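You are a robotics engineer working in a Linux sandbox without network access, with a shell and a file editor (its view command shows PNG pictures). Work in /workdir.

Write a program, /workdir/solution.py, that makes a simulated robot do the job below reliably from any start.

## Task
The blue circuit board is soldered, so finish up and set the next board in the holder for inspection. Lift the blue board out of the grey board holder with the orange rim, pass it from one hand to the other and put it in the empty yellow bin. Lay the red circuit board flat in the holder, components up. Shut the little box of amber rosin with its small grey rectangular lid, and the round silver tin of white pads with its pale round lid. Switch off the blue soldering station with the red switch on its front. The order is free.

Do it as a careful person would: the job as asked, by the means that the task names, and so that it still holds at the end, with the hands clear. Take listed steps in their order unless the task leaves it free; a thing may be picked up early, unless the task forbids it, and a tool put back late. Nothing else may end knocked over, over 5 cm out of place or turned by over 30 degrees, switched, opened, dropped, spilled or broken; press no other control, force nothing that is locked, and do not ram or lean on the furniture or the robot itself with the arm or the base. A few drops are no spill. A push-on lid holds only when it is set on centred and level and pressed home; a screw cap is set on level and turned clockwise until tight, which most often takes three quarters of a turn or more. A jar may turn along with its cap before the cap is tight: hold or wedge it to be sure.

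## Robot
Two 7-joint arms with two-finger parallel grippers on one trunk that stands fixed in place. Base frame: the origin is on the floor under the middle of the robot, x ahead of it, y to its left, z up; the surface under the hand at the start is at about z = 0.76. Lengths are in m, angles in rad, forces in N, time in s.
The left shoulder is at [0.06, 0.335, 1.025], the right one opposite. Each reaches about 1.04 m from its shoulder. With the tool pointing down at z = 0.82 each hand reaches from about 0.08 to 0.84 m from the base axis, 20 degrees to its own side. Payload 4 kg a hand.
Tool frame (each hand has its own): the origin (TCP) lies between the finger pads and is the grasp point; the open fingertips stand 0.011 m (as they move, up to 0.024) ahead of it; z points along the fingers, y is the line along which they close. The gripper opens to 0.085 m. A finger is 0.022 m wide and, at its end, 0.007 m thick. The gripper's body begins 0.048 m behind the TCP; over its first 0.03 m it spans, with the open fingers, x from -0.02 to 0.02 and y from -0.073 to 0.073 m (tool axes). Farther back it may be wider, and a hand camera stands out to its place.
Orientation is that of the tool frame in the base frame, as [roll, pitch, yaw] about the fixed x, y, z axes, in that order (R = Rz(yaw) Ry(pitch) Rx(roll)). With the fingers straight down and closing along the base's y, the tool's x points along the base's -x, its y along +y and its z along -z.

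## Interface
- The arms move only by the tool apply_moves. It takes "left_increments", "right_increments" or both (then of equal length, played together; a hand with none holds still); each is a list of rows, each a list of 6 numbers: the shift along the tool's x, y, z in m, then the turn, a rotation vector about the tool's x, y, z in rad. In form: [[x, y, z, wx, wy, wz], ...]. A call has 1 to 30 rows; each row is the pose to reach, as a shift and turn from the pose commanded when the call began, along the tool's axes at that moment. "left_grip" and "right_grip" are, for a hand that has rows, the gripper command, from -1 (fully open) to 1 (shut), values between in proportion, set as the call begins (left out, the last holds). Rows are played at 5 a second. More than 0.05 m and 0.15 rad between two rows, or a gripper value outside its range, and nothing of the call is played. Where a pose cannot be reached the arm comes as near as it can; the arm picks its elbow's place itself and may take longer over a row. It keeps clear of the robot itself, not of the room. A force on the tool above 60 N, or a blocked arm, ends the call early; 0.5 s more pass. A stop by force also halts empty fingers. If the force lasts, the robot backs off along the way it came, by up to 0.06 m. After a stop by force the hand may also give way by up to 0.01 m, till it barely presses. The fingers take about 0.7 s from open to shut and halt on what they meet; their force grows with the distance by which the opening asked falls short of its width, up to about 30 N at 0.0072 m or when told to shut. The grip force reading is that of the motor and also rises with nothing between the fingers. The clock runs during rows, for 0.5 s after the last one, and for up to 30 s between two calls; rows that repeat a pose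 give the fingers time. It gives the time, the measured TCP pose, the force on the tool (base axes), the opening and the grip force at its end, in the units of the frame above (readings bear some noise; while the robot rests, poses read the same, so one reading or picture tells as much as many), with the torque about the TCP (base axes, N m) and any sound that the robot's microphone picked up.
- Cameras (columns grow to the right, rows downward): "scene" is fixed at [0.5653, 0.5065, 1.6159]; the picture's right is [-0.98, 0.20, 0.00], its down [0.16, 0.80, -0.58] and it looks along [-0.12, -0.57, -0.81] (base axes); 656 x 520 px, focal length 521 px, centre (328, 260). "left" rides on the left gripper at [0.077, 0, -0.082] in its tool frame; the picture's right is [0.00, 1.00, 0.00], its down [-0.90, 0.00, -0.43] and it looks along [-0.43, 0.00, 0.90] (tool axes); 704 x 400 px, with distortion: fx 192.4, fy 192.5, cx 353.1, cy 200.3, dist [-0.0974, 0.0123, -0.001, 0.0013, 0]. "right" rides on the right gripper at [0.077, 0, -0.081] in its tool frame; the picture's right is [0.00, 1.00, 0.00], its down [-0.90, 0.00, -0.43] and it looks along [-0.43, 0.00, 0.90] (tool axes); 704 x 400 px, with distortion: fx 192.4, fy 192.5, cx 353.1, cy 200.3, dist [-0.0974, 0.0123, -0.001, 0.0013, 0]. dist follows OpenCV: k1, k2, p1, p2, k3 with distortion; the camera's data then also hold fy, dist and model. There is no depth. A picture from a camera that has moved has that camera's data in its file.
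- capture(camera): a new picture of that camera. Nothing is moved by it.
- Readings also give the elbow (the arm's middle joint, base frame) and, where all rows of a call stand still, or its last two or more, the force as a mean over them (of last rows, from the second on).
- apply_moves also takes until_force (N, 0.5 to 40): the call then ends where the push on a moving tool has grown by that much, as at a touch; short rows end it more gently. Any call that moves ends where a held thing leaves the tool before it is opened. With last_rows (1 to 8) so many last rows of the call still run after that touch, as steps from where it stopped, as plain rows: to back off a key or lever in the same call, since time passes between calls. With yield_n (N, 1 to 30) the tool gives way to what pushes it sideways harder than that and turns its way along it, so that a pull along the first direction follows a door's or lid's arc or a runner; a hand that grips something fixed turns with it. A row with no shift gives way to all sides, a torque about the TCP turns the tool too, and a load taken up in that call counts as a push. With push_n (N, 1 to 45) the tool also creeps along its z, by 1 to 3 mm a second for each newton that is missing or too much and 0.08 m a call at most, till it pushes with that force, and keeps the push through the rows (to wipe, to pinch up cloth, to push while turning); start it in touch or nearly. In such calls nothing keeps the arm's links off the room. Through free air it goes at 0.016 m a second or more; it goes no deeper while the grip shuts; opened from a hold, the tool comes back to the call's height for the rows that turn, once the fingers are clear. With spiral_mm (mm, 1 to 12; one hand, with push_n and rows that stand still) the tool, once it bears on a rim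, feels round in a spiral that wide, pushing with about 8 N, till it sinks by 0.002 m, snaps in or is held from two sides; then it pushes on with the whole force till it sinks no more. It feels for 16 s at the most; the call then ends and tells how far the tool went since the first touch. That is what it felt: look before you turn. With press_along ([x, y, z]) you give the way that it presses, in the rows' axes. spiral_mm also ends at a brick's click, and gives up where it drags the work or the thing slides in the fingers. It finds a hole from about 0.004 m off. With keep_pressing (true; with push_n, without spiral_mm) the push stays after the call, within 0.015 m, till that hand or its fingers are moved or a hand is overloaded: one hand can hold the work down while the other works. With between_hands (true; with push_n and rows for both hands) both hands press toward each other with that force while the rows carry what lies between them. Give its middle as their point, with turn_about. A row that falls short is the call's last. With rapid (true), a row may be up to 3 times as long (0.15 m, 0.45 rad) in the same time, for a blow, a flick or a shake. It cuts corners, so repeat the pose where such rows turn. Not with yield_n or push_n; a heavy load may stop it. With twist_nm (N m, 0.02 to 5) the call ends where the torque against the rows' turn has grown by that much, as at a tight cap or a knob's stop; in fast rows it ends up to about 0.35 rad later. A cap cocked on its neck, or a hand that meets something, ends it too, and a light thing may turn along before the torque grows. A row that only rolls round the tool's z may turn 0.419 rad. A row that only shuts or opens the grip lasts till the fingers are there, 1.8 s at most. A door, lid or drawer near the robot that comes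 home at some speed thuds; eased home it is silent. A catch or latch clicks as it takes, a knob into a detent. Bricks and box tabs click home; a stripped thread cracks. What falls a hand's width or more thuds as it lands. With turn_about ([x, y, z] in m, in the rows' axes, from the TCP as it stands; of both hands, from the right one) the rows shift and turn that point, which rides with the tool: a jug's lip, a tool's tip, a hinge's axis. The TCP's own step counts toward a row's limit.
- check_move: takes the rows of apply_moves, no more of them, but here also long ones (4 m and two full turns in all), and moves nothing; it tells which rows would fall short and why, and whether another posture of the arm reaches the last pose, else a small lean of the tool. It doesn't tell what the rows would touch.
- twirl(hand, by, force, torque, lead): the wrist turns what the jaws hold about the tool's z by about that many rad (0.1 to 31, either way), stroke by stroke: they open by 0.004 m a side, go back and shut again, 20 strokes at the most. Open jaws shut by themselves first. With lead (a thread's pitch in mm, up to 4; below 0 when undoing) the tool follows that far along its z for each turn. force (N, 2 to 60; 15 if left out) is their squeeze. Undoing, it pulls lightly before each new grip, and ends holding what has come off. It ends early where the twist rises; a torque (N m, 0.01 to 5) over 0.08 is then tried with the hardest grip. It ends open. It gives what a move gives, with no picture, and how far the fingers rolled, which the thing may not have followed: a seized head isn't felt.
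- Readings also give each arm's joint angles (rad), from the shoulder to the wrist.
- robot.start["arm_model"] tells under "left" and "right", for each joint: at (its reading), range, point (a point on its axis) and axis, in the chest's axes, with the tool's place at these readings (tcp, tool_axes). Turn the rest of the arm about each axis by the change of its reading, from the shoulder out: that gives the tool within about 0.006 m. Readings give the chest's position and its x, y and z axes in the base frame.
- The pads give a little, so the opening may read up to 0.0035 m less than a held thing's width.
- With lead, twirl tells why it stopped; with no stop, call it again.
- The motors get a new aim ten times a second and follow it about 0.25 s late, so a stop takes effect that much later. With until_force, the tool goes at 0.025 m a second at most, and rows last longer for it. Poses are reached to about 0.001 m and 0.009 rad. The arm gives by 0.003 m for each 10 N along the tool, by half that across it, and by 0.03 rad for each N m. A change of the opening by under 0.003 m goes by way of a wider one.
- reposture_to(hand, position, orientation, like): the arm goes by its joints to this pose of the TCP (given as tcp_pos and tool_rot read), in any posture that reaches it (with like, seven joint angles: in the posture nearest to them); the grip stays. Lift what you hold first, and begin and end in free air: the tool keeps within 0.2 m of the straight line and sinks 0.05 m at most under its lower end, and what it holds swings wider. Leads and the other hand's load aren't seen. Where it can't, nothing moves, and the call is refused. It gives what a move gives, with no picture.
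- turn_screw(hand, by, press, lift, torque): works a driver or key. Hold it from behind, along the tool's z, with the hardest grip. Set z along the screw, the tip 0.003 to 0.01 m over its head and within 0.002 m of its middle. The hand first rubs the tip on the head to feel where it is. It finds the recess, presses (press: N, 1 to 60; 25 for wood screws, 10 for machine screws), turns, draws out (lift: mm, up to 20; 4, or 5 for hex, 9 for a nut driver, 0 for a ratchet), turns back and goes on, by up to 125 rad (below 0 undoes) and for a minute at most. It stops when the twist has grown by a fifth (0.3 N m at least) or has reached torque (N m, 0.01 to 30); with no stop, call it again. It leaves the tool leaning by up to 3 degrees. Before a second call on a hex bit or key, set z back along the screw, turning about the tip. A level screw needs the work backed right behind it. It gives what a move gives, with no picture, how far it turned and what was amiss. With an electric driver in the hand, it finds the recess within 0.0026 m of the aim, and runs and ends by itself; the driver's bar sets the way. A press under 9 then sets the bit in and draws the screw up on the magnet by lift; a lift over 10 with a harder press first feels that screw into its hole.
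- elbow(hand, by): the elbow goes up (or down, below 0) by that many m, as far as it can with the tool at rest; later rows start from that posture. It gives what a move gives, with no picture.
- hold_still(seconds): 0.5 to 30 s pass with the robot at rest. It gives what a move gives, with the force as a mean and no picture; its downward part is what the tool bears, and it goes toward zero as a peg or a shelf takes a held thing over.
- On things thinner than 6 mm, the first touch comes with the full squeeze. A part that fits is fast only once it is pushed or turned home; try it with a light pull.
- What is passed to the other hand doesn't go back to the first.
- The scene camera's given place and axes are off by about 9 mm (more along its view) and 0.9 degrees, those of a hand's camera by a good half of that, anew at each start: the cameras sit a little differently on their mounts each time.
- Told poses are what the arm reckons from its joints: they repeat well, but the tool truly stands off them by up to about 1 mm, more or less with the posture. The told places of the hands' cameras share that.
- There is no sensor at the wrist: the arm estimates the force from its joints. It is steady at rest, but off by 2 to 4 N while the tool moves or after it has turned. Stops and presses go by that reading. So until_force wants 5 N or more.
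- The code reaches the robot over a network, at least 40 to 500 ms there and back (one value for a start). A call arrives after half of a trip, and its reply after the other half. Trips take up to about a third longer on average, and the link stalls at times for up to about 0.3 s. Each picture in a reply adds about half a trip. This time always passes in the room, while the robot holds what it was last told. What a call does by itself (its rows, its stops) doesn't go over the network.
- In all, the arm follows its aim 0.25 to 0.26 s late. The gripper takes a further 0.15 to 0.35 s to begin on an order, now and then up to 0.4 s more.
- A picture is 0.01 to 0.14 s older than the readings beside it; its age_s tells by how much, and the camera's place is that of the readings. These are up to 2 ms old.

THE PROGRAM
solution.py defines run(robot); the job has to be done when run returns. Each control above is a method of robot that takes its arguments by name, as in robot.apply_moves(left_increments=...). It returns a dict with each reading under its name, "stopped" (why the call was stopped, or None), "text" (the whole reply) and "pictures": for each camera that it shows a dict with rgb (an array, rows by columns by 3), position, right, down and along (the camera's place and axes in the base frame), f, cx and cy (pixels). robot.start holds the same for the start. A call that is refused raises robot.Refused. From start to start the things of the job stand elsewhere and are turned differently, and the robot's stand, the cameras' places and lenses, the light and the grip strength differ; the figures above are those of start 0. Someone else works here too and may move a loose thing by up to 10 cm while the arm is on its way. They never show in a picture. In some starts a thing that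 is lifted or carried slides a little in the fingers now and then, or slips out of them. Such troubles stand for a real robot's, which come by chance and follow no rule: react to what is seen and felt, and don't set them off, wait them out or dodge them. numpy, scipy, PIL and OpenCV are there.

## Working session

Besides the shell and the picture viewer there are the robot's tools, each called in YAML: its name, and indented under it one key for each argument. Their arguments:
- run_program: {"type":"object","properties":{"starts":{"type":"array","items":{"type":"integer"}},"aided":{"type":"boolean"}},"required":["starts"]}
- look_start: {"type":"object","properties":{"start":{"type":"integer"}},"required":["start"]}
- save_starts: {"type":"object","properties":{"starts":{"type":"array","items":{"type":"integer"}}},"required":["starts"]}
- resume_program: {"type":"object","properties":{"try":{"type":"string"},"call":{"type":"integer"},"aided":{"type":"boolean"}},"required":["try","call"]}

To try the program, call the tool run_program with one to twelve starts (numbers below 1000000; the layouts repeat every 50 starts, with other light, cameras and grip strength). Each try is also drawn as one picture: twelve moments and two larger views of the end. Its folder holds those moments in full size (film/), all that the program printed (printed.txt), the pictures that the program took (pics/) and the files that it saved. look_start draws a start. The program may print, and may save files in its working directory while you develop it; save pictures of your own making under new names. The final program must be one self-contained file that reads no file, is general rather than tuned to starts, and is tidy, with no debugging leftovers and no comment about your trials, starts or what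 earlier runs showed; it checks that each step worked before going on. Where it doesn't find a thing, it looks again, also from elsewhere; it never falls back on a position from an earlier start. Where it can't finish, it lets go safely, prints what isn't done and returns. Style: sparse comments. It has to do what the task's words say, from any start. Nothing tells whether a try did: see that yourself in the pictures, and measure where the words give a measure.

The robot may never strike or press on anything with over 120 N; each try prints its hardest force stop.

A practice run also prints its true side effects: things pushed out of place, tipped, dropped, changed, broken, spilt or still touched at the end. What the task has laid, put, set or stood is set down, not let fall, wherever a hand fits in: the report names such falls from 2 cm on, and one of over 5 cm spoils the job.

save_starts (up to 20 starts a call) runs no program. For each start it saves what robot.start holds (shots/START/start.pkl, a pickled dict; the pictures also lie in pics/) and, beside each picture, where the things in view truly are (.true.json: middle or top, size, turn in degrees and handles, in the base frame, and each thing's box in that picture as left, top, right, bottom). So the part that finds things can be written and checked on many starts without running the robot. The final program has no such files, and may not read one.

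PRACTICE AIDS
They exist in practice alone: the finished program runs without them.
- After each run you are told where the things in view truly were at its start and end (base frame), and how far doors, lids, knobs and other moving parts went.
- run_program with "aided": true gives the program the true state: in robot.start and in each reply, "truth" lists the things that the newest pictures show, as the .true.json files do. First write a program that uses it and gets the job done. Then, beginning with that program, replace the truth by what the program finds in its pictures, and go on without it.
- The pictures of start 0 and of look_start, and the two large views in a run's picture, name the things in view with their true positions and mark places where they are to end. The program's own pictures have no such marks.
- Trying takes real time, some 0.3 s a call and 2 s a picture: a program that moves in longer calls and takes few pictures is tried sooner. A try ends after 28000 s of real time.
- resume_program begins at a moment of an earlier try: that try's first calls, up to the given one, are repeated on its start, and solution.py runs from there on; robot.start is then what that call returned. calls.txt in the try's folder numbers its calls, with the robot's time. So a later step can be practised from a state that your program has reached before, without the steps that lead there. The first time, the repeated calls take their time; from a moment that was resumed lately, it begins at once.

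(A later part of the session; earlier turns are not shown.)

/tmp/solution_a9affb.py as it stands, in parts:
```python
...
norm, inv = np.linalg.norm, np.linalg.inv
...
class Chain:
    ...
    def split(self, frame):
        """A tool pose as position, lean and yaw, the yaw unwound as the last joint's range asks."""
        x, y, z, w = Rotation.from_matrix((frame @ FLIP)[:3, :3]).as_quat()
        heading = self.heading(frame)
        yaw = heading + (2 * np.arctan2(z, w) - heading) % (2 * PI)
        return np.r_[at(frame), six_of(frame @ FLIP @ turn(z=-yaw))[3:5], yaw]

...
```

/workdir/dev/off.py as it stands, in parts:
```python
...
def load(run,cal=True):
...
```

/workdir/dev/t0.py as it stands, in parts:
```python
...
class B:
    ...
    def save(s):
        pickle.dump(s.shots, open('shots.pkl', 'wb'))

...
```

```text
truly, at the end (base frame, m): blue power board middle [0.468, 0.234, 0.769], turned -172.0 degrees; yellow parts bin middle [0.469, 0.233, 0.79], turned 9.0 degrees; salvaged circuit board middle [0.63, 0.07, 0.779], turned -90.0 degrees; board holder bed top [0.63, 0.07, 0.774], turned -90.0 degrees; rosin box middle [0.631, -0.17, 0.766], turned 103.0 degrees; alcohol pad tin middle [0.487, 0.032, 0.771], turned 53.0 degrees; soldering station switch middle [0.793, 0.084, 0.801], turned to -11.9 degrees (shut -12.0, open 12.0); memory module middle [0.404, -0.391, 0.786], turned -96.0 degrees; memory module middle [0.394, -0.39, 0.782], turned -96.0 degrees; laptop middle [0.433, -0.384, 0.78], turned -96.0 degrees; pad enter key middle [0.382, 0.55, 0.777], slid to -0.0 (shut 0.0, open 0.003); laptop lid middle [0.434, -0.384, 0.764], turned to -0.0 degrees (shut 0.0, open 130.0); solder reel middle [0.5, 0.463, 0.793], turned -90.0 degrees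; laptop fan wheel middle [0.399, -0.254, 0.785], turned to 0.0 degrees (shut 0.0, open 360.0); drive caddy middle [0.516, -0.294, 0.785], turned -96.0 degrees; battery lock slider middle [0.359, -0.231, 0.791], slid to 0.0 (shut 0.0, open 0.003)
truly, parts that move: soldering station switch turns from -12 (shut) to 12 (open) degrees: 12 at the start, -11.9 to 12 on the way, -11.9 at the end; battery lock slider slides from 0 (shut) to 3 (open) mm: 0 at the start, 0 to 0 on the way, 0 at the end; laptop fan wheel turns from 0 (shut) to 360 (open) degrees: 0 at the start, 0 to 0 on the way, 0 at the end; laptop lid turns from 0 (shut) to 130 (open) degrees: -0 at the start, -0 to -0 on the way, -0 at the end; pad plus key slides from 0 (shut) to 3 (open) mm: -0 at the start, -0 to -0 on the way, -0 at the end; pad enter key slides from 0 (shut) to 3 (open) mm: -0 at the start, -0 to -0 on the way, -0 at the end; pad minus key slides from 0 (shut) to 3 (open) mm: -0 at the start, -0 to -0 on the way, -0 at the end; pad six key slides from 0 (shut) to 3 (open) mm: -0 at the start, -0 to -0 on the way, -0 at the end

start 279: the program ran to its end; ended at 533 s after 319 calls; force stops 0; side effects: none; picture: runs/043_start279/film.png
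truly, at the start (base frame, m): blue power board middle [0.53, 0.07, 0.779], turned -90.0 degrees; yellow parts bin middle [0.303, 0.272, 0.79], turned -165.0 degrees; salvaged circuit board middle [0.406, -0.083, 0.765], turned -121.0 degrees; board holder bed top [0.53, 0.07, 0.774], turned -90.0 degrees; rosin box middle [0.611, -0.092, 0.766], turned 0.0 degrees; alcohol pad tin middle [0.393, 0.104, 0.771], turned 100.0 degrees; soldering station switch middle [0.693, 0.084, 0.803], turned to 12.0 degrees (shut -12.0, open 12.0); drive caddy middle [0.416, -0.294, 0.785], turned -96.0 degrees; card reader middle [0.476, -0.19, 0.764], turned 77.0 degrees; soldering iron middle [0.656, 0.24, 0.803], turned -90.0 degrees; laptop fan wheel middle [0.299, -0.254, 0.785], turned to 0.0 degrees (shut 0.0, open 360.0); rechargeable cell middle [0.528, 0.281, 0.767], turned -113.0 degrees; battery lock slider middle [0.259, -0.231, 0.791], slid to 0.0 (shut 0.0, open 0.003); rechargeable cell middle [0.516, 0.314, 0.767], turned -82.0 degrees; iron cord middle [0.57, 0.195, 0.771]; rosin box lid middle [0.54, -0.28, 0.762], turned -90.0 degrees
truly, at the end (base frame, m): blue power board middle [0.305, 0.274, 0.769], turned 16.0 degrees; yellow parts bin middle [0.303, 0.272, 0.79], turned -165.0 degrees; salvaged circuit board middle [0.53, 0.07, 0.779], turned -90.0 degrees; board holder bed top [0.53, 0.07, 0.774], turned -90.0 degrees; rosin box middle [0.613, -0.091, 0.766], turned 1.0 degrees; alcohol pad tin middle [0.393, 0.105, 0.771], turned 100.0 degrees; soldering station switch middle [0.693, 0.084, 0.801], turned to -12.0 degrees (shut -12.0, open 12.0); solder reel middle [0.4, 0.463, 0.793], turned -90.0 degrees; laptop middle [0.333, -0.384, 0.78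], turned -96.0 degrees; memory module middle [0.304, -0.391, 0.786], turned -96.0 degrees; memory module middle [0.294, -0.39, 0.782], turned -96.0 degrees; laptop lid middle [0.334, -0.384, 0.764], turned to -0.0 degrees (shut 0.0, open 130.0); pad slash key middle [0.349, 0.588, 0.778], slid to -0.0 (shut 0.0, open 0.003); mouse main button middle [0.492, -0.499, 0.779], slid to -0.0 (shut 0.0, open 0.001); drive caddy middle [0.416, -0.294, 0.785], turned -96.0 degrees; mouse menu button middle [0.517, -0.504, 0.779], slid to -0.0 (shut 0.0, open 0.001)
truly, parts that move: soldering station switch turns from -12 (shut) to 12 (open) degrees: 12 at the start, -12 to 12 on the way, -12 at the end; laptop fan wheel turns from 0 (shut) to 360 (open) degrees: 0 at the start, 0 to 0 on the way, 0 at the end; battery lock slider slides from 0 (shut) to 3 (open) mm: 0 at the start, 0 to 0 on the way, 0 at the end; laptop lid turns from 0 (shut) to 130 (open) degrees: -0 at the start, -0 to -0 on the way, -0 at the end; mouse main button slides from 0 (shut) to 1 (open) mm: -0 at the start, -0 to -0 on the way, -0 at the end; mouse menu button slides from 0 (shut) to 1 (open) mm: -0 at the start, -0 to -0 on the way, -0 at the end; pad minus key slides from 0 (shut) to 3 (open) mm: -0 at the start, -0 to -0 on the way, -0 at the end; pad plus key slides from 0 (shut) to 3 (open) mm: -0 at the start, -0 to -0 on the way, -0 at the end

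start 282: the program ran to its end; ended at 589 s after 389 calls; force stops 0; side effects: none; picture: runs/043_start282/film.png
truly, at the start (base frame, m): blue power board middle [0.63, 0.17, 0.779], turned -90.0 degrees; yellow parts bin middle [0.424, 0.387, 0.79], turned -79.0 degrees; salvaged circuit board middle [0.431, 0.099, 0.765], turned -18.0 degrees; board holder bed top [0.63, 0.17, 0.774], turned -90.0 degrees; rosin box middle [0.662, -0.241, 0.766], turned -12.0 degrees; alcohol pad tin middle [0.481, 0.216, 0.771], turned -46.0 degrees; soldering station switch middle [0.793, 0.184, 0.803], turned to 12.0 degrees (shut -12.0, open 12.0); battery lock slider middle [0.359, -0.131, 0.791], slid to 0.0 (shut 0.0, open 0.003); laptop fan wheel middle [0.399, -0.154, 0.785], turned to 0.0 degrees (shut 0.0, open 360.0); solder reel middle [0.5, 0.563, 0.793], turned -90.0 degrees; rechargeable cell middle [0.616, 0.414, 0.767], turned -82.0 degrees; rechargeable cell middle [0.628, 0.381, 0.767], turned -113.0 degrees; hard drive middle [0.618, 0.496, 0.764], turned -11.0 degrees; drive caddy middle [0.516, -0.194, 0.785], turned -96.0 degrees; alcohol tin lid middle [0.37, 0.17, 0.761], turned -90.0 degrees; card reader middle [0.576, -0.09, 0.764], turned 77.0 degrees
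truly, at the end (base frame, m): blue power board middle [0.425, 0.391, 0.769], turned 100.0 degrees; yellow parts bin middle [0.424, 0.387, 0.79], turned -79.0 degrees; salvaged circuit board middle [0.63, 0.171, 0.779], turned 90.0 degrees; board holder bed top [0.63, 0.171, 0.774], turned -90.0 degrees; rosin box middle [0.664, -0.24, 0.766], turned -12.0 degrees; alcohol pad tin middle [0.483, 0.214, 0.771], turned -48.0 degrees; soldering station switch middle [0.793, 0.184, 0.801], turned to -12.0 degrees (shut -12.0, open 12.0); memory module middle [0.404, -0.291, 0.786], turned -96.0 degrees; memory module middle [0.394, -0.29, 0.782], turned -96.0 degrees; laptop middle [0.433, -0.284, 0.78], turned -96.0 degrees; laptop lid middle [0.434, -0.284, 0.764], turned to -0.0 degrees (shut 0.0, open 130.0); mouse main button middle [0.592, -0.399, 0.779], slid to -0.0 (shut 0.0, open 0.001); computer mouse middle [0.599, -0.428, 0.774], turned -102.0 degrees; mouse wheel middle [0.604, -0.403, 0.776], turned to 0.0 degrees (shut 0.0, open 360.0); first network plug middle [0.517, -0.62, 0.765], turned -90.0 degrees; blue memory bundle middle [0.606, -0.539, 0.785], turned -114.0 degrees
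truly, parts that move: soldering station switch turns from -12 (shut) to 12 (open) degrees: 12 at the start, -12 to 12 on the way, -12 at the end; battery lock slider slides from 0 (shut) to 3 (open) mm: 0 at the start, 0 to 0 on the way, 0 at the end; laptop fan wheel turns from 0 (shut) to 360 (open) degrees: 0 at the start, 0 to 0 on the way, 0 at the end; laptop lid turns from 0 (shut) to 130 (open) degrees: -0 at the start, -0 to -0 on the way, -0 at the end; mouse main button slides from 0 (shut) to 1 (open) mm: -0 at the start, -0 to -0 on the way, -0 at the end; pad plus key slides from 0 (shut) to 3 (open) mm: -0 at the start, -0 to -0 on the way, -0 at the end; pad minus key slides from 0 (shut) to 3 (open) mm: -0 at the start, -0 to -0 on the way, -0 at the end; pad enter key slides from 0 (shut) to 3 (open) mm: -0 at the start, -0 to -0 on the way, -0 at the end
shut the tin: the left hand was stopped: stopped (left hand): the held thing left the tool; the commanded pose is now the measured one
shut the tin: the tin lid did not snap home
shut the tin: the tin lid did not snap home
shut the tin: the tin lid did not snap home
lay the red board in the holder: the red board still rests on the rim

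start 283: the program ran to its end; ended at 601 s after 338 calls; force stops 0; side effects: none; picture: runs/043_start283/film.png
truly, at the start (base frame, m): blue power board middle [0.63, 0.17, 0.779], turned -90.0 degrees; yellow parts bin middle [0.382, 0.279, 0.79], turned -93.0 degrees; salvaged circuit board middle [0.393, 0.021, 0.765], turned 172.0 degrees; board holder bed top [0.63, 0.17, 0.774], turned -90.0 degrees; rosin box middle [0.68, -0.232, 0.766], turned 62.0 degrees; alcohol pad tin middle [0.413, 0.105, 0.771], turned 83.0 degrees; soldering station switch middle [0.793, 0.184, 0.803], turned to 12.0 degrees (shut -12.0, open 12.0); battery lock slider middle [0.359, -0.131, 0.791], slid to 0.0 (shut 0.0, open 0.003); laptop fan wheel middle [0.399, -0.154, 0.785], turned to 0.0 degrees (shut 0.0, open 360.0); drive caddy middle [0.516, -0.194, 0.785], turned -96.0 degrees; card reader middle [0.576, -0.09, 0.764], turned 77.0 degrees; memory module middle [0.404, -0.291, 0.786], turned -96.0 degrees; memory module middle [0.394, -0.29, 0.782], turned -96.0 degrees; laptop middle [0.433, -0.284, 0.78], turned -96.0 degrees; laptop lid middle [0.434, -0.284, 0.764], turned to -0.0 degrees (shut 0.0, open 130.0); alcohol tin lid middle [0.37, 0.17, 0.761], turned -90.0 degrees
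truly, at the end (base frame, m): blue power board middle [0.383, 0.277, 0.769], turned -91.0 degrees; yellow parts bin middle [0.382, 0.279, 0.79], turned -93.0 degrees; salvaged circuit board middle [0.63, 0.171, 0.779], turned 90.0 degrees; board holder bed top [0.63, 0.17, 0.774], turned -90.0 degrees; rosin box middle [0.683, -0.231, 0.766], turned 62.0 degrees; alcohol pad tin middle [0.413, 0.105, 0.771], turned 83.0 degrees; soldering station switch middle [0.793, 0.184, 0.801], turned to -12.0 degrees (shut -12.0, open 12.0); solder reel middle [0.5, 0.563, 0.793], turned -90.0 degrees; memory module middle [0.404, -0.291, 0.786], turned -96.0 degrees; memory module middle [0.394, -0.29, 0.782], turned -96.0 degrees; laptop middle [0.433, -0.284, 0.78], turned -96.0 degrees; pad enter key middle [0.382, 0.65, 0.777], slid to -0.0 (shut 0.0, open 0.003); pad plus key middle [0.42, 0.65, 0.778], slid to -0.0 (shut 0.0, open 0.003); laptop lid middle [0.434, -0.284, 0.764], turned to -0.0 degrees (shut 0.0, open 130.0); mouse main button middle [0.592, -0.399, 0.779], slid to -0.0 (shut 0.0, open 0.001); computer mouse middle [0.599, -0.428, 0.774], turned -102.0 degrees
truly, parts that move: soldering station switch turns from -12 (shut) to 12 (open) degrees: 12 at the start, -12 to 12 on the way, -12 at the end; battery lock slider slides from 0 (shut) to 3 (open) mm: 0 at the start, 0 to 0 on the way, 0 at the end; laptop fan wheel turns from 0 (shut) to 360 (open) degrees: 0 at the start, 0 to 0 on the way, 0 at the end; laptop lid turns from 0 (shut) to 130 (open) degrees: -0 at the start, -0 to -0 on the way, -0 at the end; mouse main button slides from 0 (shut) to 1 (open) mm: -0 at the start, -0 to -0 on the way, -0 at the end; mouse menu button slides from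 0 (shut) to 1 (open) mm: -0 at the start, -0 to -0 on the way, -0 at the end; pad enter key slides from 0 (shut) to 3 (open) mm: -0 at the start, -0 to -0 on the way, -0 at the end; pad plus key slides from 0 (shut) to 3 (open) mm: -0 at the start, -0 to -0 on the way, -0 at the end
lay the red board in the holder: the red board still rests on the rim

start 284: the program ran to its end; ended at 570 s after 328 calls; force stops 0; side effects: none; picture: runs/043_start284/film.png
truly, at the start (base frame, m): blue power board middle [0.63, 0.12, 0.779], turned -90.0 degrees; yellow parts bin middle [0.423, 0.344, 0.79], turned 164.0 degrees; salvaged circuit board middle [0.382, 0.03, 0.765], turned -93.0 degrees; board holder bed top [0.63, 0.12, 0.774], turned -90.0 degrees; rosin box middle [0.646, -0.369, 0.766], turned 31.0 degrees; alcohol pad tin middle [0.508, 0.059, 0.771], turned -131.0 degrees; soldering station switch middle [0.793, 0.134, 0.803], turned to 12.0 degrees (shut -12.0, open 12.0); battery lock slider middle [0.359, -0.181, 0.791], slid to 0.0 (shut 0.0, open 0.003); laptop fan wheel middle [0.399, -0.204, 0.785], turned to 0.0 degrees (shut 0.0, open 360.0); board holder middle [0.63, 0.12, 0.77], turned -90.0 degrees; dust brush middle [0.574, 0.058, 0.765], turned 90.0 degrees; drive caddy middle [0.516, -0.244, 0.785], turned -96.0 degrees; iron cord middle [0.67, 0.245, 0.771]; alcohol tin lid middle [0.37, 0.12, 0.761], turned -90.0 degrees; rechargeable cell middle [0.628, 0.331, 0.767], turned -113.0 degrees; soldering iron middle [0.756, 0.29, 0.803], turned -90.0 degrees
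truly, at the end (base frame, m): blue power board middle [0.425, 0.343, 0.769], turned -15.0 degrees; yellow parts bin middle [0.423, 0.344, 0.79], turned 164.0 degrees; salvaged circuit board middle [0.63, 0.123, 0.779], turned -90.0 degrees; board holder bed top [0.63, 0.12, 0.774], turned -90.0 degrees; rosin box middle [0.648, -0.369, 0.766], turned 31.0 degrees; alcohol pad tin middle [0.508, 0.058, 0.771], turned -131.0 degrees; soldering station switch middle [0.793, 0.134, 0.801], turned to -11.9 degrees (shut -12.0, open 12.0); memory module middle [0.404, -0.341, 0.786], turned -96.0 degrees; memory module middle [0.394, -0.34, 0.782], turned -96.0 degrees; laptop middle [0.433, -0.334, 0.78], turned -96.0 degrees; solder reel middle [0.5, 0.513, 0.793], turned -90.0 degrees; pad enter key middle [0.382, 0.6, 0.777], slid to -0.0 (shut 0.0, open 0.003); pad plus key middle [0.42, 0.6, 0.778], slid to -0.0 (shut 0.0, open 0.003); laptop lid middle [0.434, -0.334, 0.764], turned to -0.0 degrees (shut 0.0, open 130.0); pad minus key middle [0.449, 0.6, 0.778], slid to -0.0 (shut 0.0, open 0.003); pad zero key middle [0.373, 0.648, 0.776], slid to -0.0 (shut 0.0, open 0.003)
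truly, parts that move: soldering station switch turns from -12 (shut) to 12 (open) degrees: 12 at the start, -12 to 12 on the way, -11.9 at the end; battery lock slider slides from 0 (shut) to 3 (open) mm: 0 at the start, 0 to 0 on the way, 0 at the end; laptop fan wheel turns from 0 (shut) to 360 (open) degrees: 0 at the start, 0 to 0 on the way, 0 at the end; laptop lid turns from 0 (shut) to 130 (open) degrees: -0 at the start, -0 to -0 on the way, -0 at the end; mouse main button slides from 0 (shut) to 1 (open) mm: -0 at the start, -0 to -0 on the way, -0 at the end; mouse wheel turns from 0 (shut) to 360 (open) degrees: 0 at the start, 0 to 0 on the way, 0 at the end; pad plus key slides from 0 (shut) to 3 (open) mm: -0 at the start, -0 to -0 on the way, -0 at the end; pad enter key slides from 0 (shut) to 3 (open) mm: -0 at the start, -0 to -0 on the way, -0 at the end

start 285: the program ran to its end; ended at 473 s after 313 calls; force stops 0; side effects: none; picture: runs/043_start285/film.png
truly, at the start (base frame, m): blue power board middle [0.53, 0.17, 0.779], turned -90.0 degrees; yellow parts bin middle [0.305, 0.376, 0.79], turned -117.0 degrees; salvaged circuit board middle [0.389, 0.11, 0.765], turned -86.0 degrees; board holder bed top [0.53, 0.17, 0.774], turned -90.0 degrees; rosin box middle [0.632, 0.005, 0.766], turned -17.0 degrees; alcohol pad tin middle [0.253, 0.025, 0.771], turned -145.0 degrees; soldering station switch middle [0.693, 0.184, 0.803], turned to 12.0 degrees (shut -12.0, open 12.0); soldering iron middle [0.656, 0.34, 0.803], turned -90.0 degrees; rechargeable cell middle [0.528, 0.381, 0.767], turned -113.0 degrees; iron cord middle [0.57, 0.295, 0.771]; rechargeable cell middle [0.516, 0.414, 0.767],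 turned -82.0 degrees; board holder middle [0.53, 0.17, 0.77], turned -90.0 degrees; battery lock slider middle [0.259, -0.131, 0.791], slid to 0.0 (shut 0.0, open 0.003); laptop fan wheel middle [0.299, -0.154, 0.785], turned to 0.0 degrees (shut 0.0, open 360.0); paste spreader middle [0.61, 0.23, 0.764], turned -82.0 degrees; dust brush middle [0.474, 0.108, 0.765], turned 90.0 degrees
truly, at the end (base frame, m): blue power board middle [0.306, 0.378, 0.769], turned 63.0 degrees; yellow parts bin middle [0.305, 0.376, 0.79], turned -117.0 degrees; salvaged circuit board middle [0.53, 0.17, 0.779], turned -90.0 degrees; board holder bed top [0.53, 0.17, 0.774], turned -90.0 degrees; rosin box middle [0.634, 0.006, 0.766], turned -17.0 degrees; alcohol pad tin middle [0.253, 0.025, 0.771], turned -145.0 degrees; soldering station switch middle [0.693, 0.184, 0.801], turned to -12.0 degrees (shut -12.0, open 12.0); solder reel middle [0.4, 0.563, 0.793], turned -90.0 degrees; mouse main button middle [0.492, -0.399, 0.779], slid to -0.0 (shut 0.0, open 0.001); computer mouse middle [0.499, -0.428, 0.774], turned -102.0 degrees; blue memory bundle middle [0.506, -0.539, 0.785], turned -114.0 degrees; mouse menu button middle [0.517, -0.404, 0.779], slid to -0.0 (shut 0.0, open 0.001); laptop middle [0.333, -0.284, 0.78], turned -96.0 degrees; memory module middle [0.304, -0.291, 0.786], turned -96.0 degrees; green memory bundle middle [0.52, -0.515, 0.77], turned -126.0 degrees; memory module middle [0.294, -0.29, 0.782], turned -96.0 degrees
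truly, parts that move: soldering station switch turns from -12 (shut) to 12 (open) degrees: 12 at the start, -12 to 12 on the way, -12 at the end; battery lock slider slides from 0 (shut) to 3 (open) mm: 0 at the start, 0 to 0 on the way, 0 at the end; laptop fan wheel turns from 0 (shut) to 360 (open) degrees: 0 at the start, 0 to 0 on the way, 0 at the end; laptop lid turns from 0 (shut) to 130 (open) degrees: -0 at the start, -0 to -0 on the way, -0 at the end; mouse main button slides from 0 (shut) to 1 (open) mm: -0 at the start, -0 to -0 on the way, -0 at the end; mouse menu button slides from 0 (shut) to 1 (open) mm: -0 at the start, -0 to -0 on the way, -0 at the end; caddy screw turns from 0 (shut) to 720 (open) degrees: 0 at the start, 0 to 0 on the way, 0 at the end; monitor panel turns from 0 (shut) to 15 (open) degrees: -0 at the start, -0 to -0 on the way, -0 at the end

start 286: the program ran to its end; ended at 581 s after 340 calls; force stops 0; side effects: none; picture: runs/043_start286/film.png
truly, at the start (base frame, m): blue power board middle [0.58, 0.12, 0.779], turned -90.0 degrees; yellow parts bin middle [0.417, 0.302, 0.79], turned -85.0 degrees; salvaged circuit board middle [0.394, 0.159, 0.765], turned -164.0 degrees; board holder bed top [0.58, 0.12, 0.774], turned -90.0 degrees; rosin box middle [0.781, -0.121, 0.766], turned -2.0 degrees; alcohol pad tin middle [0.339, 0.03, 0.771], turned -94.0 degrees; soldering station switch middle [0.743, 0.134, 0.803], turned to 12.0 degrees (shut -12.0, open 12.0); drive caddy middle [0.466, -0.244, 0.785], turned -96.0 degrees; laptop fan wheel middle [0.349, -0.204, 0.785], turned to 0.0 degrees (shut 0.0, open 360.0); rechargeable cell middle [0.578, 0.331, 0.767], turned -113.0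 degrees; battery lock slider middle [0.309, -0.181, 0.791], slid to 0.0 (shut 0.0, open 0.003); rechargeable cell middle [0.566, 0.364, 0.767], turned -82.0 degrees; card reader middle [0.526, -0.14, 0.764], turned 77.0 degrees; iron cord middle [0.62, 0.245, 0.771]; soldering iron middle [0.706, 0.29, 0.803], turned -90.0 degrees; board holder middle [0.58, 0.12, 0.77], turned -90.0 degrees
truly, at the end (base frame, m): blue power board middle [0.417, 0.304, 0.769], turned 95.0 degrees; yellow parts bin middle [0.417, 0.302, 0.79], turned -85.0 degrees; salvaged circuit board middle [0.58, 0.119, 0.779], turned -90.0 degrees; board holder bed top [0.58, 0.12, 0.774], turned -90.0 degrees; rosin box middle [0.703, -0.209, 0.766], turned -1.0 degrees; alcohol pad tin middle [0.339, 0.031, 0.771], turned -94.0 degrees; soldering station switch middle [0.743, 0.134, 0.801], turned to -12.0 degrees (shut -12.0, open 12.0); solder reel middle [0.45, 0.513, 0.793], turned -90.0 degrees; memory module middle [0.354, -0.341, 0.786], turned -96.0 degrees; laptop middle [0.383, -0.334, 0.78], turned -96.0 degrees; memory module middle [0.344, -0.34, 0.782], turned -96.0 degrees; pad plus key middle [0.37, 0.6, 0.778], slid to -0.0 (shut 0.0, open 0.003); pad minus key middle [0.399, 0.6, 0.778], slid to -0.0 (shut 0.0, open 0.003); pad enter key middle [0.332, 0.6, 0.777], slid to -0.0 (shut 0.0, open 0.003); laptop lid middle [0.384, -0.334, 0.764], turned to -0.0 degrees (shut 0.0, open 130.0); mouse main button middle [0.542, -0.449, 0.779], slid to -0.0 (shut 0.0, open 0.001)
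truly, parts that move: soldering station switch turns from -12 (shut) to 12 (open) degrees: 12 at the start, -12 to 12 on the way, -12 at the end; laptop fan wheel turns from 0 (shut) to 360 (open) degrees: 0 at the start, 0 to 0 on the way, 0 at the end; battery lock slider slides from 0 (shut) to 3 (open) mm: 0 at the start, 0 to 0 on the way, 0 at the end; laptop lid turns from 0 (shut) to 130 (open) degrees: -0 at the start, -0 to -0 on the way, -0 at the end; mouse main button slides from 0 (shut) to 1 (open) mm: -0 at the start, -0 to -0 on the way, -0 at the end; mouse menu button slides from 0 (shut) to 1 (open) mm: -0 at the start, -0 to -0 on the way, -0 at the end; pad minus key slides from 0 (shut) to 3 (open) mm: -0 at the start, -0 to -0 on the way, -0 at the end; pad plus key slides from 0 (shut) to 3 (open) mm: -0 at the start, -0 to -0 on the way, -0 at the end

start 287: the program ran to its end; ended at 545 s after 338 calls; force stops 0; side effects: none; picture: runs/043_start287/film.png
truly, at the start (base frame, m): blue power board middle [0.58, 0.12, 0.779], turned -90.0 degrees; yellow parts bin middle [0.332, 0.436, 0.79], turned 170.0 degrees; salvaged circuit board middle [0.285, 0.025, 0.765], turned 118.0 degrees; board holder bed top [0.58, 0.12, 0.774], turned -90.0 degrees; rosin box middle [0.599, -0.112, 0.766], turned 83.0 degrees; alcohol pad tin middle [0.443, 0.138, 0.771], turned -145.0 degrees; soldering station switch middle [0.743, 0.134, 0.803], turned to 12.0 degrees (shut -12.0, open 12.0); card reader middle [0.526, -0.14, 0.764], turned 77.0 degrees; rechargeable cell middle [0.578, 0.331, 0.767], turned -113.0 degrees; iron cord middle [0.62, 0.245, 0.771]; soldering iron middle [0.706, 0.29, 0.803], turned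 -90.0 degrees; rechargeable cell middle [0.566, 0.364, 0.767], turned -82.0 degrees; laptop fan wheel middle [0.349, -0.204, 0.785], turned to 0.0 degrees (shut 0.0, open 360.0); battery lock slider middle [0.309, -0.181, 0.791], slid to 0.0 (shut 0.0, open 0.003); drive caddy middle [0.466, -0.244, 0.785], turned -96.0 degrees; board holder middle [0.58, 0.12, 0.77], turned -90.0 degrees
truly, at the end (base frame, m): blue power board middle [0.334, 0.436, 0.769], turned -8.0 degrees; yellow parts bin middle [0.332, 0.436, 0.79], turned 170.0 degrees; salvaged circuit board middle [0.58, 0.122, 0.779], turned 90.0 degrees; board holder bed top [0.58, 0.12, 0.774], turned -90.0 degrees; rosin box middle [0.601, -0.111, 0.766], turned 83.0 degrees; alcohol pad tin middle [0.443, 0.138, 0.771], turned -145.0 degrees; soldering station switch middle [0.743, 0.134, 0.801], turned to -12.0 degrees (shut -12.0, open 12.0); solder reel middle [0.45, 0.513, 0.793], turned -90.0 degrees; memory module middle [0.354, -0.341, 0.786], turned -96.0 degrees; laptop middle [0.383, -0.334, 0.78], turned -96.0 degrees; memory module middle [0.344, -0.34, 0.782], turned -96.0 degrees; pad plus key middle [0.37, 0.6, 0.778], slid to -0.0 (shut 0.0, open 0.003); pad minus key middle [0.399, 0.6, 0.778], slid to -0.0 (shut 0.0, open 0.003); pad enter key middle [0.332, 0.6, 0.777], slid to -0.0 (shut 0.0, open 0.003); laptop lid middle [0.384, -0.334, 0.764], turned to -0.0 degrees (shut 0.0, open 130.0); pad six key middle [0.361, 0.619, 0.777], slid to -0.0 (shut 0.0, open 0.003)
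truly, parts that move: soldering station switch turns from -12 (shut) to 12 (open) degrees: 12 at the start, -12 to 12 on the way, -12 at the end; laptop fan wheel turns from 0 (shut) to 360 (open) degrees: 0 at the start, 0 to 0 on the way, 0 at the end; battery lock slider slides from 0 (shut) to 3 (open) mm: 0 at the start, 0 to 0 on the way, 0 at the end; laptop lid turns from 0 (shut) to 130 (open) degrees: -0 at the start, -0 to -0 on the way, -0 at the end; mouse main button slides from 0 (shut) to 1 (open) mm: -0 at the start, -0 to -0 on the way, -0 at the end; mouse menu button slides from 0 (shut) to 1 (open) mm: -0 at the start, -0 to -0 on the way, -0 at the end; pad minus key slides from 0 (shut) to 3 (open) mm: -0 at the start, -0 to -0 on the way, -0 at the end; pad plus key slides from 0 (shut) to 3 (open) mm: -0 at the start, -0 to -0 on the way, -0 at the end
put the blue board in the bin: the right hand was stopped: stopped (right hand): the held thing left the tool; the commanded pose is now the measured one

start 289: the program ran to its end; ended at 517 s after 327 calls; force stops 0; side effects: none; picture: runs/043_start289/film.png
truly, at the start (base frame, m): blue power board middle [0.58, 0.12, 0.779], turned -90.0 degrees; yellow parts bin middle [0.3, 0.431, 0.79], turned 180.0 degrees; salvaged circuit board middle [0.376, 0.025, 0.765], turned -149.0 degrees; board holder bed top [0.58, 0.12, 0.774], turned -90.0 degrees; rosin box middle [0.643, -0.25, 0.766], turned 52.0 degrees; alcohol pad tin middle [0.442, 0.17, 0.771], turned 135.0 degrees; soldering station switch middle [0.743, 0.134, 0.803], turned to 12.0 degrees (shut -12.0, open 12.0); battery lock slider middle [0.309, -0.181, 0.791], slid to 0.0 (shut 0.0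, open 0.003); laptop fan wheel middle [0.349, -0.204, 0.785], turned to 0.0 degrees (shut 0.0, open 360.0); solder reel middle [0.45, 0.513, 0.793], turned -90.0 degrees; rechargeable cell middle [0.566, 0.364, 0.767], turned -82.0 degrees; alcohol tin lid middle [0.32, 0.12, 0.761], turned -90.0 degrees; card reader middle [0.526, -0.14, 0.764], turned 77.0 degrees; rechargeable cell middle [0.578, 0.331, 0.767], turned -113.0 degrees; dust brush middle [0.524, 0.058, 0.765], turned 90.0 degrees; drive caddy middle [0.466, -0.244, 0.785], turned -96.0 degrees
truly, at the end (base frame, m): blue power board middle [0.301, 0.431, 0.769], turned 2.0 degrees; yellow parts bin middle [0.3, 0.431, 0.79], turned 180.0 degrees; salvaged circuit board middle [0.58, 0.12, 0.779], turned -90.0 degrees; board holder bed top [0.58, 0.12, 0.774], turned -90.0 degrees; rosin box middle [0.644, -0.249, 0.766], turned 52.0 degrees; alcohol pad tin middle [0.442, 0.17, 0.771], turned 135.0 degrees; soldering station switch middle [0.743, 0.134, 0.801], turned to -12.0 degrees (shut -12.0, open 12.0); solder reel middle [0.45, 0.513, 0.793], turned -90.0 degrees; memory module middle [0.354, -0.341, 0.786], turned -96.0 degrees; laptop middle [0.383, -0.334, 0.78], turned -96.0 degrees; memory module middle [0.344, -0.34, 0.782], turned -96.0 degrees; laptop lid middle [0.384, -0.334, 0.764], turned to -0.0 degrees (shut 0.0, open 130.0); mouse main button middle [0.542, -0.449, 0.779], slid to -0.0 (shut 0.0, open 0.001); computer mouse middle [0.549, -0.478, 0.774], turned -102.0 degrees; mouse menu button middle [0.567, -0.454, 0.779], slid to -0.0 (shut 0.0, open 0.001); drive caddy middle [0.466, -0.244, 0.785], turned -96.0 degrees
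truly, parts that move: soldering station switch turns from -12 (shut) to 12 (open) degrees: 12 at the start, -12 to 12 on the way, -12 at the end; battery lock slider slides from 0 (shut) to 3 (open) mm: 0 at the start, 0 to 0 on the way, 0 at the end; laptop fan wheel turns from 0 (shut) to 360 (open) degrees: 0 at the start, 0 to 0 on the way, 0 at the end; laptop lid turns from 0 (shut) to 130 (open) degrees: -0 at the start, -0 to -0 on the way, -0 at the end; mouse main button slides from 0 (shut) to 1 (open) mm: -0 at the start, -0 to -0 on the way, -0 at the end; mouse menu button slides from 0 (shut) to 1 (open) mm: -0 at the start, -0 to -0 on the way, -0 at the end; pad plus key slides from 0 (shut) to 3 (open) mm: -0 at the start, -0 to -0 on the way, -0 at the end; pad minus key slides from 0 (shut) to 3 (open) mm: -0 at the start, -0 to -0 on the way, -0 at the end
```

```bash
cd /workdir && cat > chk.py <<'EOF'
"""usage: chk.py RUN start:tinx,tiny,holdx,holdy,rosx,rosy ...  -> latest near hand picture of each place"""
import sys,glob,json,numpy as np,cv2
from PIL import Image,ImageDraw
run=sys.argv[1]; W=160
out=Image.new('RGB',(W*len(sys.argv[2:]),W*3))
for i,a in enumerate(sys.argv[2:]):
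    s,v=a.split(':'); v=np.array(v.split(','),float).reshape(3,2)
    ps=[p for p in sorted(glob.glob(f'runs/{run}_start{s}/pics/*.png')) if '000_' not in p]
    for r,(xy,z,half) in enumerate(zip(v,(0.785,0.78,0.772),(0.055,0.07,0.035))):
        for p in ps[::-1]:
            j=json.load(open(p[:-4]+'.json')); d=np.r_[xy,z]-j['position']
            c=np.array([d@j[k] for k in('right','down','along')])
            if c[2]>0.1 and abs(c[0]/c[2])<0.45 and -0.6<c[1]/c[2]<0.12 and np.linalg.norm(d)<0.25: break
        u=cv2.projectPoints(c[None],np.zeros(3),np.zeros(3),np.array([[j['f'],0,j['cx']],[0,j['fy'],j['cy']],[0,0,1]]),np.array(j['dist'],float))[0].ravel()
        h=half*j['f']/c[2]
        im=Image.open(p).convert('RGB').crop((u[0]-h,u[1]-h,u[0]+h,u[1]+h)).resize((W,W),Image.LANCZOS)
        ImageDraw.Draw(im).text((3,3),s+' '+p.split('/')[-1][:5],fill=(255,255,0))
        out.paste(im,(i*W,r*W))
out.save('v/a.png')
EOF
python3 chk.py 043 269:.267,.094,.53,.17,.564,-.313 273:.353,.016,.58,.12,.568,-.142 275:.351,-.022,.53,.07,.648,-.109 278:.487,.032,.63,.07,.631,-.17 279:.393,.105,.53,.07,.613,-.091 282:.483,.214,.63,.17,.664,-.24 283:.413,.105,.63,.17,.683,-.231 284:.508,.058,.63,.12,.648,-.369 285:.253,.025,.53,.17,.634,.006 286:.339,.031,.58,.12,.703,-.209 287:.443,.138,.58,.12,.601,-.111 289:.442,.17,.58,.12,.644,-.249; cp v/a.png v/c.png; ls runs/043_start282/pics/*.png | xargs -n1 basename | tr '\n' ' '
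```

```text
000_left.png 000_right.png 000_scene.png 027_right.png 030_right.png 034_right.png 039_right.png 043_right.png 048_right.png 051_right.png 056_right.png 073_left.png 077_left.png 080_left.png 084_left.png 087_left.png 092_left.png 095_left.png 100_left.png 107_left.png 112_left.png 121_left.png 128_left.png 131_left.png 134_left.png 149_left.png 152_left.png 157_left.png 170_left.png 182_left.png 196_left.png 208_left.png 223_left.png 226_left.png 239_right.png 242_right.png 247_right.png 268_right.png 274_right.png 275_left.png 294_left.png 305_left.png 309_left.png 314_left.png 317_left.png 320_left.png 334_left.png 338_left.png 351_left.png 354_left.png 367_left.png 370_left.png 382_left.png 386_left.png 395_right.png 398_right.png 401_right.png 413_right.png 425_right.png 428_right.png 
```

View /workdir/v/c.png

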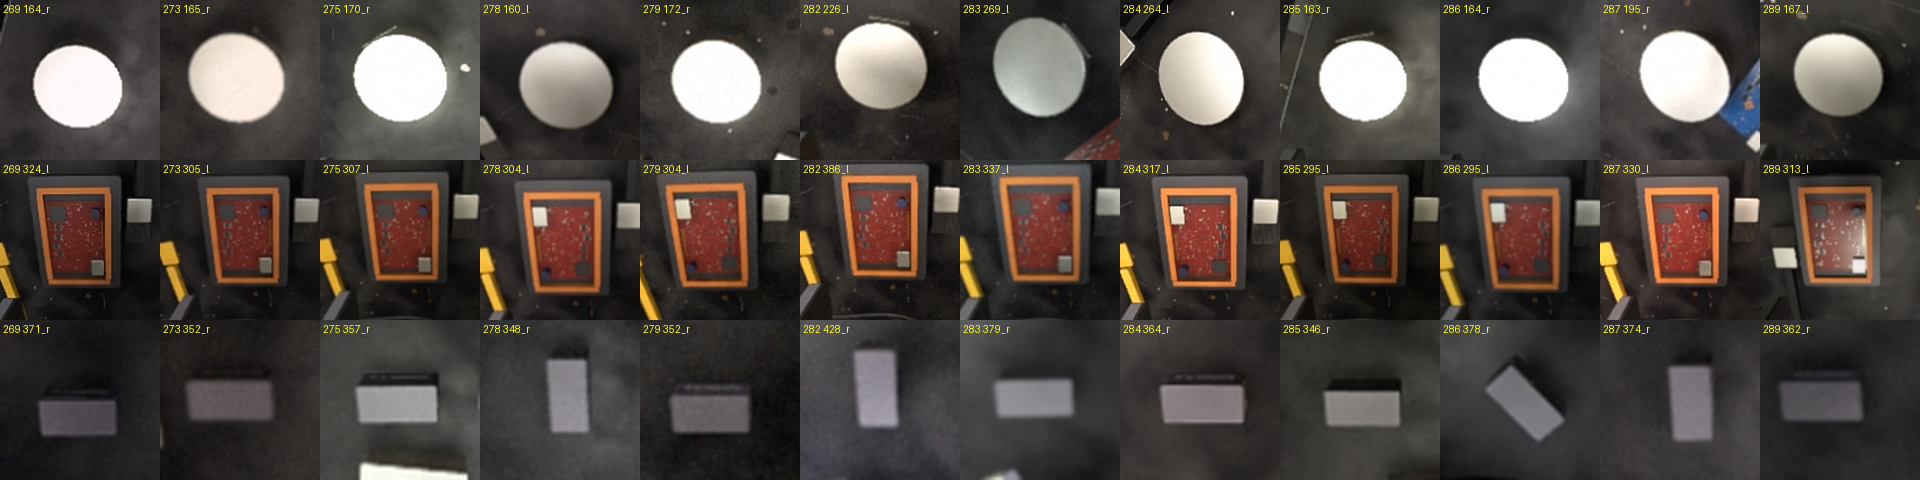

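run_program:
  starts: [302,305,307,309,310,312,313,317,320,321,324,338]

```text
start 302: the program ran to its end; ended at 512 s after 339 calls; force stops 0; side effects: none; picture: runs/044_start302/film.png
truly, at the start (base frame, m): blue power board middle [0.63, 0.12, 0.779], turned -90.0 degrees; yellow parts bin middle [0.354, 0.473, 0.79], turned -178.0 degrees; salvaged circuit board middle [0.482, 0.149, 0.765], turned -123.0 degrees; board holder bed top [0.63, 0.12, 0.774], turned -90.0 degrees; rosin box middle [0.681, -0.2, 0.766], turned -100.0 degrees; alcohol pad tin middle [0.372, 0.051, 0.771], turned 167.0 degrees; soldering station switch middle [0.793, 0.134, 0.803], turned to 12.0 degrees (shut -12.0, open 12.0); battery lock slider middle [0.359, -0.181, 0.791], slid to 0.0 (shut 0.0, open 0.003); laptop fan wheel middle [0.399, -0.204, 0.785], turned to 0.0 degrees (shut 0.0, open 360.0); card reader middle [0.576, -0.14, 0.764], turned 77.0 degrees; drive caddy middle [0.516, -0.244, 0.785], turned -96.0 degrees; dust brush middle [0.574, 0.058, 0.765], turned 90.0 degrees; alcohol tin lid middle [0.37, 0.12, 0.761], turned -90.0 degrees; rosin box lid middle [0.64, -0.23, 0.762], turned -90.0 degrees; memory module middle [0.404, -0.341, 0.786], turned -96.0 degrees; memory module middle [0.394, -0.34, 0.782], turned -96.0 degrees
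truly, at the end (base frame, m): blue power board middle [0.356, 0.471, 0.769], turned 2.0 degrees; yellow parts bin middle [0.354, 0.473, 0.79], turned -178.0 degrees; salvaged circuit board middle [0.63, 0.119, 0.779], turned -90.0 degrees; board holder bed top [0.63, 0.12, 0.774], turned -90.0 degrees; rosin box middle [0.683, -0.2, 0.766], turned -100.0 degrees; alcohol pad tin middle [0.372, 0.051, 0.771], turned 167.0 degrees; soldering station switch middle [0.793, 0.134, 0.801], turned to -12.0 degrees (shut -12.0, open 12.0); memory module middle [0.404, -0.341, 0.786], turned -96.0 degrees; memory module middle [0.394, -0.34, 0.782], turned -96.0 degrees; laptop middle [0.433, -0.334, 0.78], turned -96.0 degrees; solder reel middle [0.5, 0.513, 0.793], turned -90.0 degrees; pad enter key middle [0.382, 0.6, 0.777], slid to -0.0 (shut 0.0, open 0.003); pad plus key middle [0.42, 0.6, 0.778], slid to -0.0 (shut 0.0, open 0.003); laptop lid middle [0.434, -0.334, 0.764], turned to -0.0 degrees (shut 0.0, open 130.0); pad full stop key middle [0.373, 0.619, 0.776], slid to -0.0 (shut 0.0, open 0.003); pad three key middle [0.392, 0.619, 0.777], slid to -0.0 (shut 0.0, open 0.003)
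truly, parts that move: soldering station switch turns from -12 (shut) to 12 (open) degrees: 12 at the start, -12 to 12 on the way, -12 at the end; battery lock slider slides from 0 (shut) to 3 (open) mm: 0 at the start, 0 to 0 on the way, 0 at the end; laptop fan wheel turns from 0 (shut) to 360 (open) degrees: 0 at the start, 0 to 0 on the way, 0 at the end; laptop lid turns from 0 (shut) to 130 (open) degrees: -0 at the start, -0 to -0 on the way, -0 at the end; mouse main button slides from 0 (shut) to 1 (open) mm: -0 at the start, -0 to -0 on the way, -0 at the end; mouse menu button slides from 0 (shut) to 1 (open) mm: -0 at the start, -0 to -0 on the way, -0 at the end; pad enter key slides from 0 (shut) to 3 (open) mm: -0 at the start, -0 to -0 on the way, -0 at the end; pad plus key slides from 0 (shut) to 3 (open) mm: -0 at the start, -0 to -0 on the way, -0 at the end

start 305: the program ran to its end; ended at 924 s after 495 calls; force stops 0; side effects: none; picture: runs/044_start305/film.png
truly, at the start (base frame, m): blue power board middle [0.63, 0.12, 0.779], turned -90.0 degrees; yellow parts bin middle [0.37, 0.344, 0.79], turned 12.0 degrees; salvaged circuit board middle [0.487, 0.023, 0.765], turned 166.0 degrees; board holder bed top [0.63, 0.12, 0.774], turned -90.0 degrees; rosin box middle [0.922, -0.188, 0.766], turned -145.0 degrees; alcohol pad tin middle [0.477, 0.15, 0.771], turned 56.0 degrees; soldering station switch middle [0.793, 0.134, 0.803], turned to 12.0 degrees (shut -12.0, open 12.0); battery lock slider middle [0.359, -0.181, 0.791], slid to 0.0 (shut 0.0, open 0.003); laptop fan wheel middle [0.399, -0.204, 0.785], turned to 0.0 degrees (shut 0.0, open 360.0); drive caddy middle [0.516, -0.244, 0.785],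 turned -96.0 degrees; rechargeable cell middle [0.628, 0.331, 0.767], turned -113.0 degrees; iron cord middle [0.67, 0.245, 0.771]; alcohol tin lid middle [0.37, 0.12, 0.761], turned -90.0 degrees; rechargeable cell middle [0.616, 0.364, 0.767], turned -82.0 degrees; board holder middle [0.63, 0.12, 0.77], turned -90.0 degrees; dust brush middle [0.574, 0.058, 0.765], turned 90.0 degrees
truly, at the end (base frame, m): blue power board middle [0.37, 0.346, 0.769], turned 102.0 degrees; yellow parts bin middle [0.37, 0.344, 0.79], turned 12.0 degrees; salvaged circuit board middle [0.63, 0.122, 0.779], turned -90.0 degrees; board holder bed top [0.63, 0.12, 0.774], turned -90.0 degrees; rosin box middle [0.747, -0.205, 0.766], turned -180.0 degrees; alcohol pad tin middle [0.477, 0.15, 0.771], turned 56.0 degrees; soldering station switch middle [0.793, 0.134, 0.801], turned to -12.0 degrees (shut -12.0, open 12.0); memory module middle [0.404, -0.341, 0.786], turned -96.0 degrees; memory module middle [0.394, -0.34, 0.782], turned -96.0 degrees; laptop middle [0.433, -0.334, 0.78], turned -96.0 degrees; solder reel middle [0.5, 0.513, 0.793], turned -90.0 degrees; laptop lid middle [0.434, -0.334, 0.764], turned to -0.0 degrees (shut 0.0, open 130.0); mouse main button middle [0.592, -0.449, 0.779], slid to -0.0 (shut 0.0, open 0.001); computer mouse middle [0.599, -0.478, 0.774], turned -102.0 degrees; mouse menu button middle [0.617, -0.454, 0.779], slid to -0.0 (shut 0.0, open 0.001); drive caddy middle [0.516, -0.244, 0.785], turned -96.0 degrees
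truly, parts that move: soldering station switch turns from -12 (shut) to 12 (open) degrees: 12 at the start, -12 to 12 on the way, -12 at the end; battery lock slider slides from 0 (shut) to 3 (open) mm: 0 at the start, 0 to 0 on the way, 0 at the end; laptop fan wheel turns from 0 (shut) to 360 (open) degrees: 0 at the start, 0 to 0 on the way, 0 at the end; laptop lid turns from 0 (shut) to 130 (open) degrees: -0 at the start, -0 to -0 on the way, -0 at the end; mouse main button slides from 0 (shut) to 1 (open) mm: -0 at the start, -0 to -0 on the way, -0 at the end; pad enter key slides from 0 (shut) to 3 (open) mm: -0 at the start, -0 to -0 on the way, -0 at the end; pad plus key slides from 0 (shut) to 3 (open) mm: -0 at the start, -0 to -0 on the way, -0 at the end; pad minus key slides from 0 (shut) to 3 (open) mm: -0 at the start, -0 to -0 on the way, -0 at the end

start 307: the program ran to its end; ended at 462 s after 298 calls; force stops 0; side effects: none; picture: runs/044_start307/film.png
truly, at the start (base frame, m): blue power board middle [0.53, 0.12, 0.779], turned -90.0 degrees; yellow parts bin middle [0.341, 0.363, 0.79], turned -112.0 degrees; salvaged circuit board middle [0.246, 0.026, 0.765], turned -128.0 degrees; board holder bed top [0.53, 0.12, 0.774], turned -90.0 degrees; rosin box middle [0.521, -0.3, 0.766], turned 147.0 degrees; alcohol pad tin middle [0.385, 0.141, 0.771], turned 93.0 degrees; soldering station switch middle [0.693, 0.134, 0.803], turned to 12.0 degrees (shut -12.0, open 12.0); card reader middle [0.476, -0.14, 0.764], turned 77.0 degrees; drive caddy middle [0.416, -0.244, 0.785], turned -96.0 degrees; laptop fan wheel middle [0.299, -0.204, 0.785], turned to 0.0 degrees (shut 0.0, open 360.0); battery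 lock slider middle [0.259, -0.181, 0.791], slid to 0.0 (shut 0.0, open 0.003); rosin box lid middle [0.54, -0.23, 0.762], turned -90.0 degrees; screw carton lid middle [0.649, -0.12, 0.777], turned -98.0 degrees; dust brush middle [0.474, 0.058, 0.765], turned 90.0 degrees; small screw carton middle [0.649, -0.12, 0.768], turned -98.0 degrees; ashtray collar middle [0.67, -0.311, 0.847], turned -102.0 degrees
truly, at the end (base frame, m): blue power board middle [0.342, 0.364, 0.769], turned 68.0 degrees; yellow parts bin middle [0.341, 0.363, 0.79], turned -112.0 degrees; salvaged circuit board middle [0.53, 0.12, 0.779], turned -90.0 degrees; board holder bed top [0.53, 0.12, 0.774], turned -90.0 degrees; rosin box middle [0.522, -0.3, 0.766], turned 148.0 degrees; alcohol pad tin middle [0.386, 0.142, 0.771], turned 93.0 degrees; soldering station switch middle [0.693, 0.134, 0.801], turned to -12.0 degrees (shut -12.0, open 12.0); solder reel middle [0.4, 0.513, 0.793], turned -90.0 degrees; laptop middle [0.333, -0.334, 0.78], turned -96.0 degrees; mouse main button middle [0.492, -0.449, 0.779], slid to -0.0 (shut 0.0, open 0.001); memory module middle [0.304, -0.341, 0.786], turned -96.0 degrees; memory module middle [0.294, -0.34, 0.782], turned -96.0 degrees; computer mouse middle [0.499, -0.478, 0.774], turned -102.0 degrees; mouse menu button middle [0.517, -0.454, 0.779], slid to -0.0 (shut 0.0, open 0.001); laptop lid middle [0.334, -0.334, 0.764], turned to -0.0 degrees (shut 0.0, open 130.0); blue memory bundle middle [0.506, -0.589, 0.785], turned -114.0 degrees
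truly, parts that move: soldering station switch turns from -12 (shut) to 12 (open) degrees: 12 at the start, -12 to 12 on the way, -12 at the end; laptop fan wheel turns from 0 (shut) to 360 (open) degrees: 0 at the start, 0 to 0 on the way, 0 at the end; battery lock slider slides from 0 (shut) to 3 (open) mm: 0 at the start, 0 to 0 on the way, 0 at the end; laptop lid turns from 0 (shut) to 130 (open) degrees: -0 at the start, -0 to -0 on the way, -0 at the end; mouse main button slides from 0 (shut) to 1 (open) mm: -0 at the start, -0 to -0 on the way, -0 at the end; mouse menu button slides from 0 (shut) to 1 (open) mm: -0 at the start, -0 to -0 on the way, -0 at the end; pad minus key slides from 0 (shut) to 3 (open) mm: -0 at the start, -0 to -0 on the way, -0 at the end; pad plus key slides from 0 (shut) to 3 (open) mm: -0 at the start, -0 to -0 on the way, -0 at the end

start 309: the program ran to its end; ended at 1249 s after 593 calls; force stops 0; side effects: none; picture: runs/044_start309/film.png
truly, at the start (base frame, m): blue power board middle [0.53, 0.12, 0.779], turned -90.0 degrees; yellow parts bin middle [0.34, 0.255, 0.79], turned 98.0 degrees; salvaged circuit board middle [0.392, 0.002, 0.765], turned -30.0 degrees; board holder bed top [0.53, 0.12, 0.774], turned -90.0 degrees; rosin box middle [0.847, -0.298, 0.766], turned -97.0 degrees; alcohol pad tin middle [0.385, 0.093, 0.771], turned -75.0 degrees; soldering station switch middle [0.693, 0.134, 0.803], turned to 12.0 degrees (shut -12.0, open 12.0); card reader middle [0.476, -0.14, 0.764], turned 77.0 degrees; drive caddy middle [0.416, -0.244, 0.785], turned -96.0 degrees; laptop fan wheel middle [0.299, -0.204, 0.785], turned to 0.0 degrees (shut 0.0, open 360.0);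 rosin box lid middle [0.54, -0.23, 0.762], turned -90.0 degrees; battery lock slider middle [0.259, -0.181, 0.791], slid to 0.0 (shut 0.0, open 0.003); dust brush middle [0.474, 0.058, 0.765], turned 90.0 degrees; screw carton lid middle [0.649, -0.12, 0.777], turned -98.0 degrees; small screw carton middle [0.649, -0.12, 0.768], turned -98.0 degrees; ashtray collar middle [0.67, -0.311, 0.847], turned -102.0 degrees
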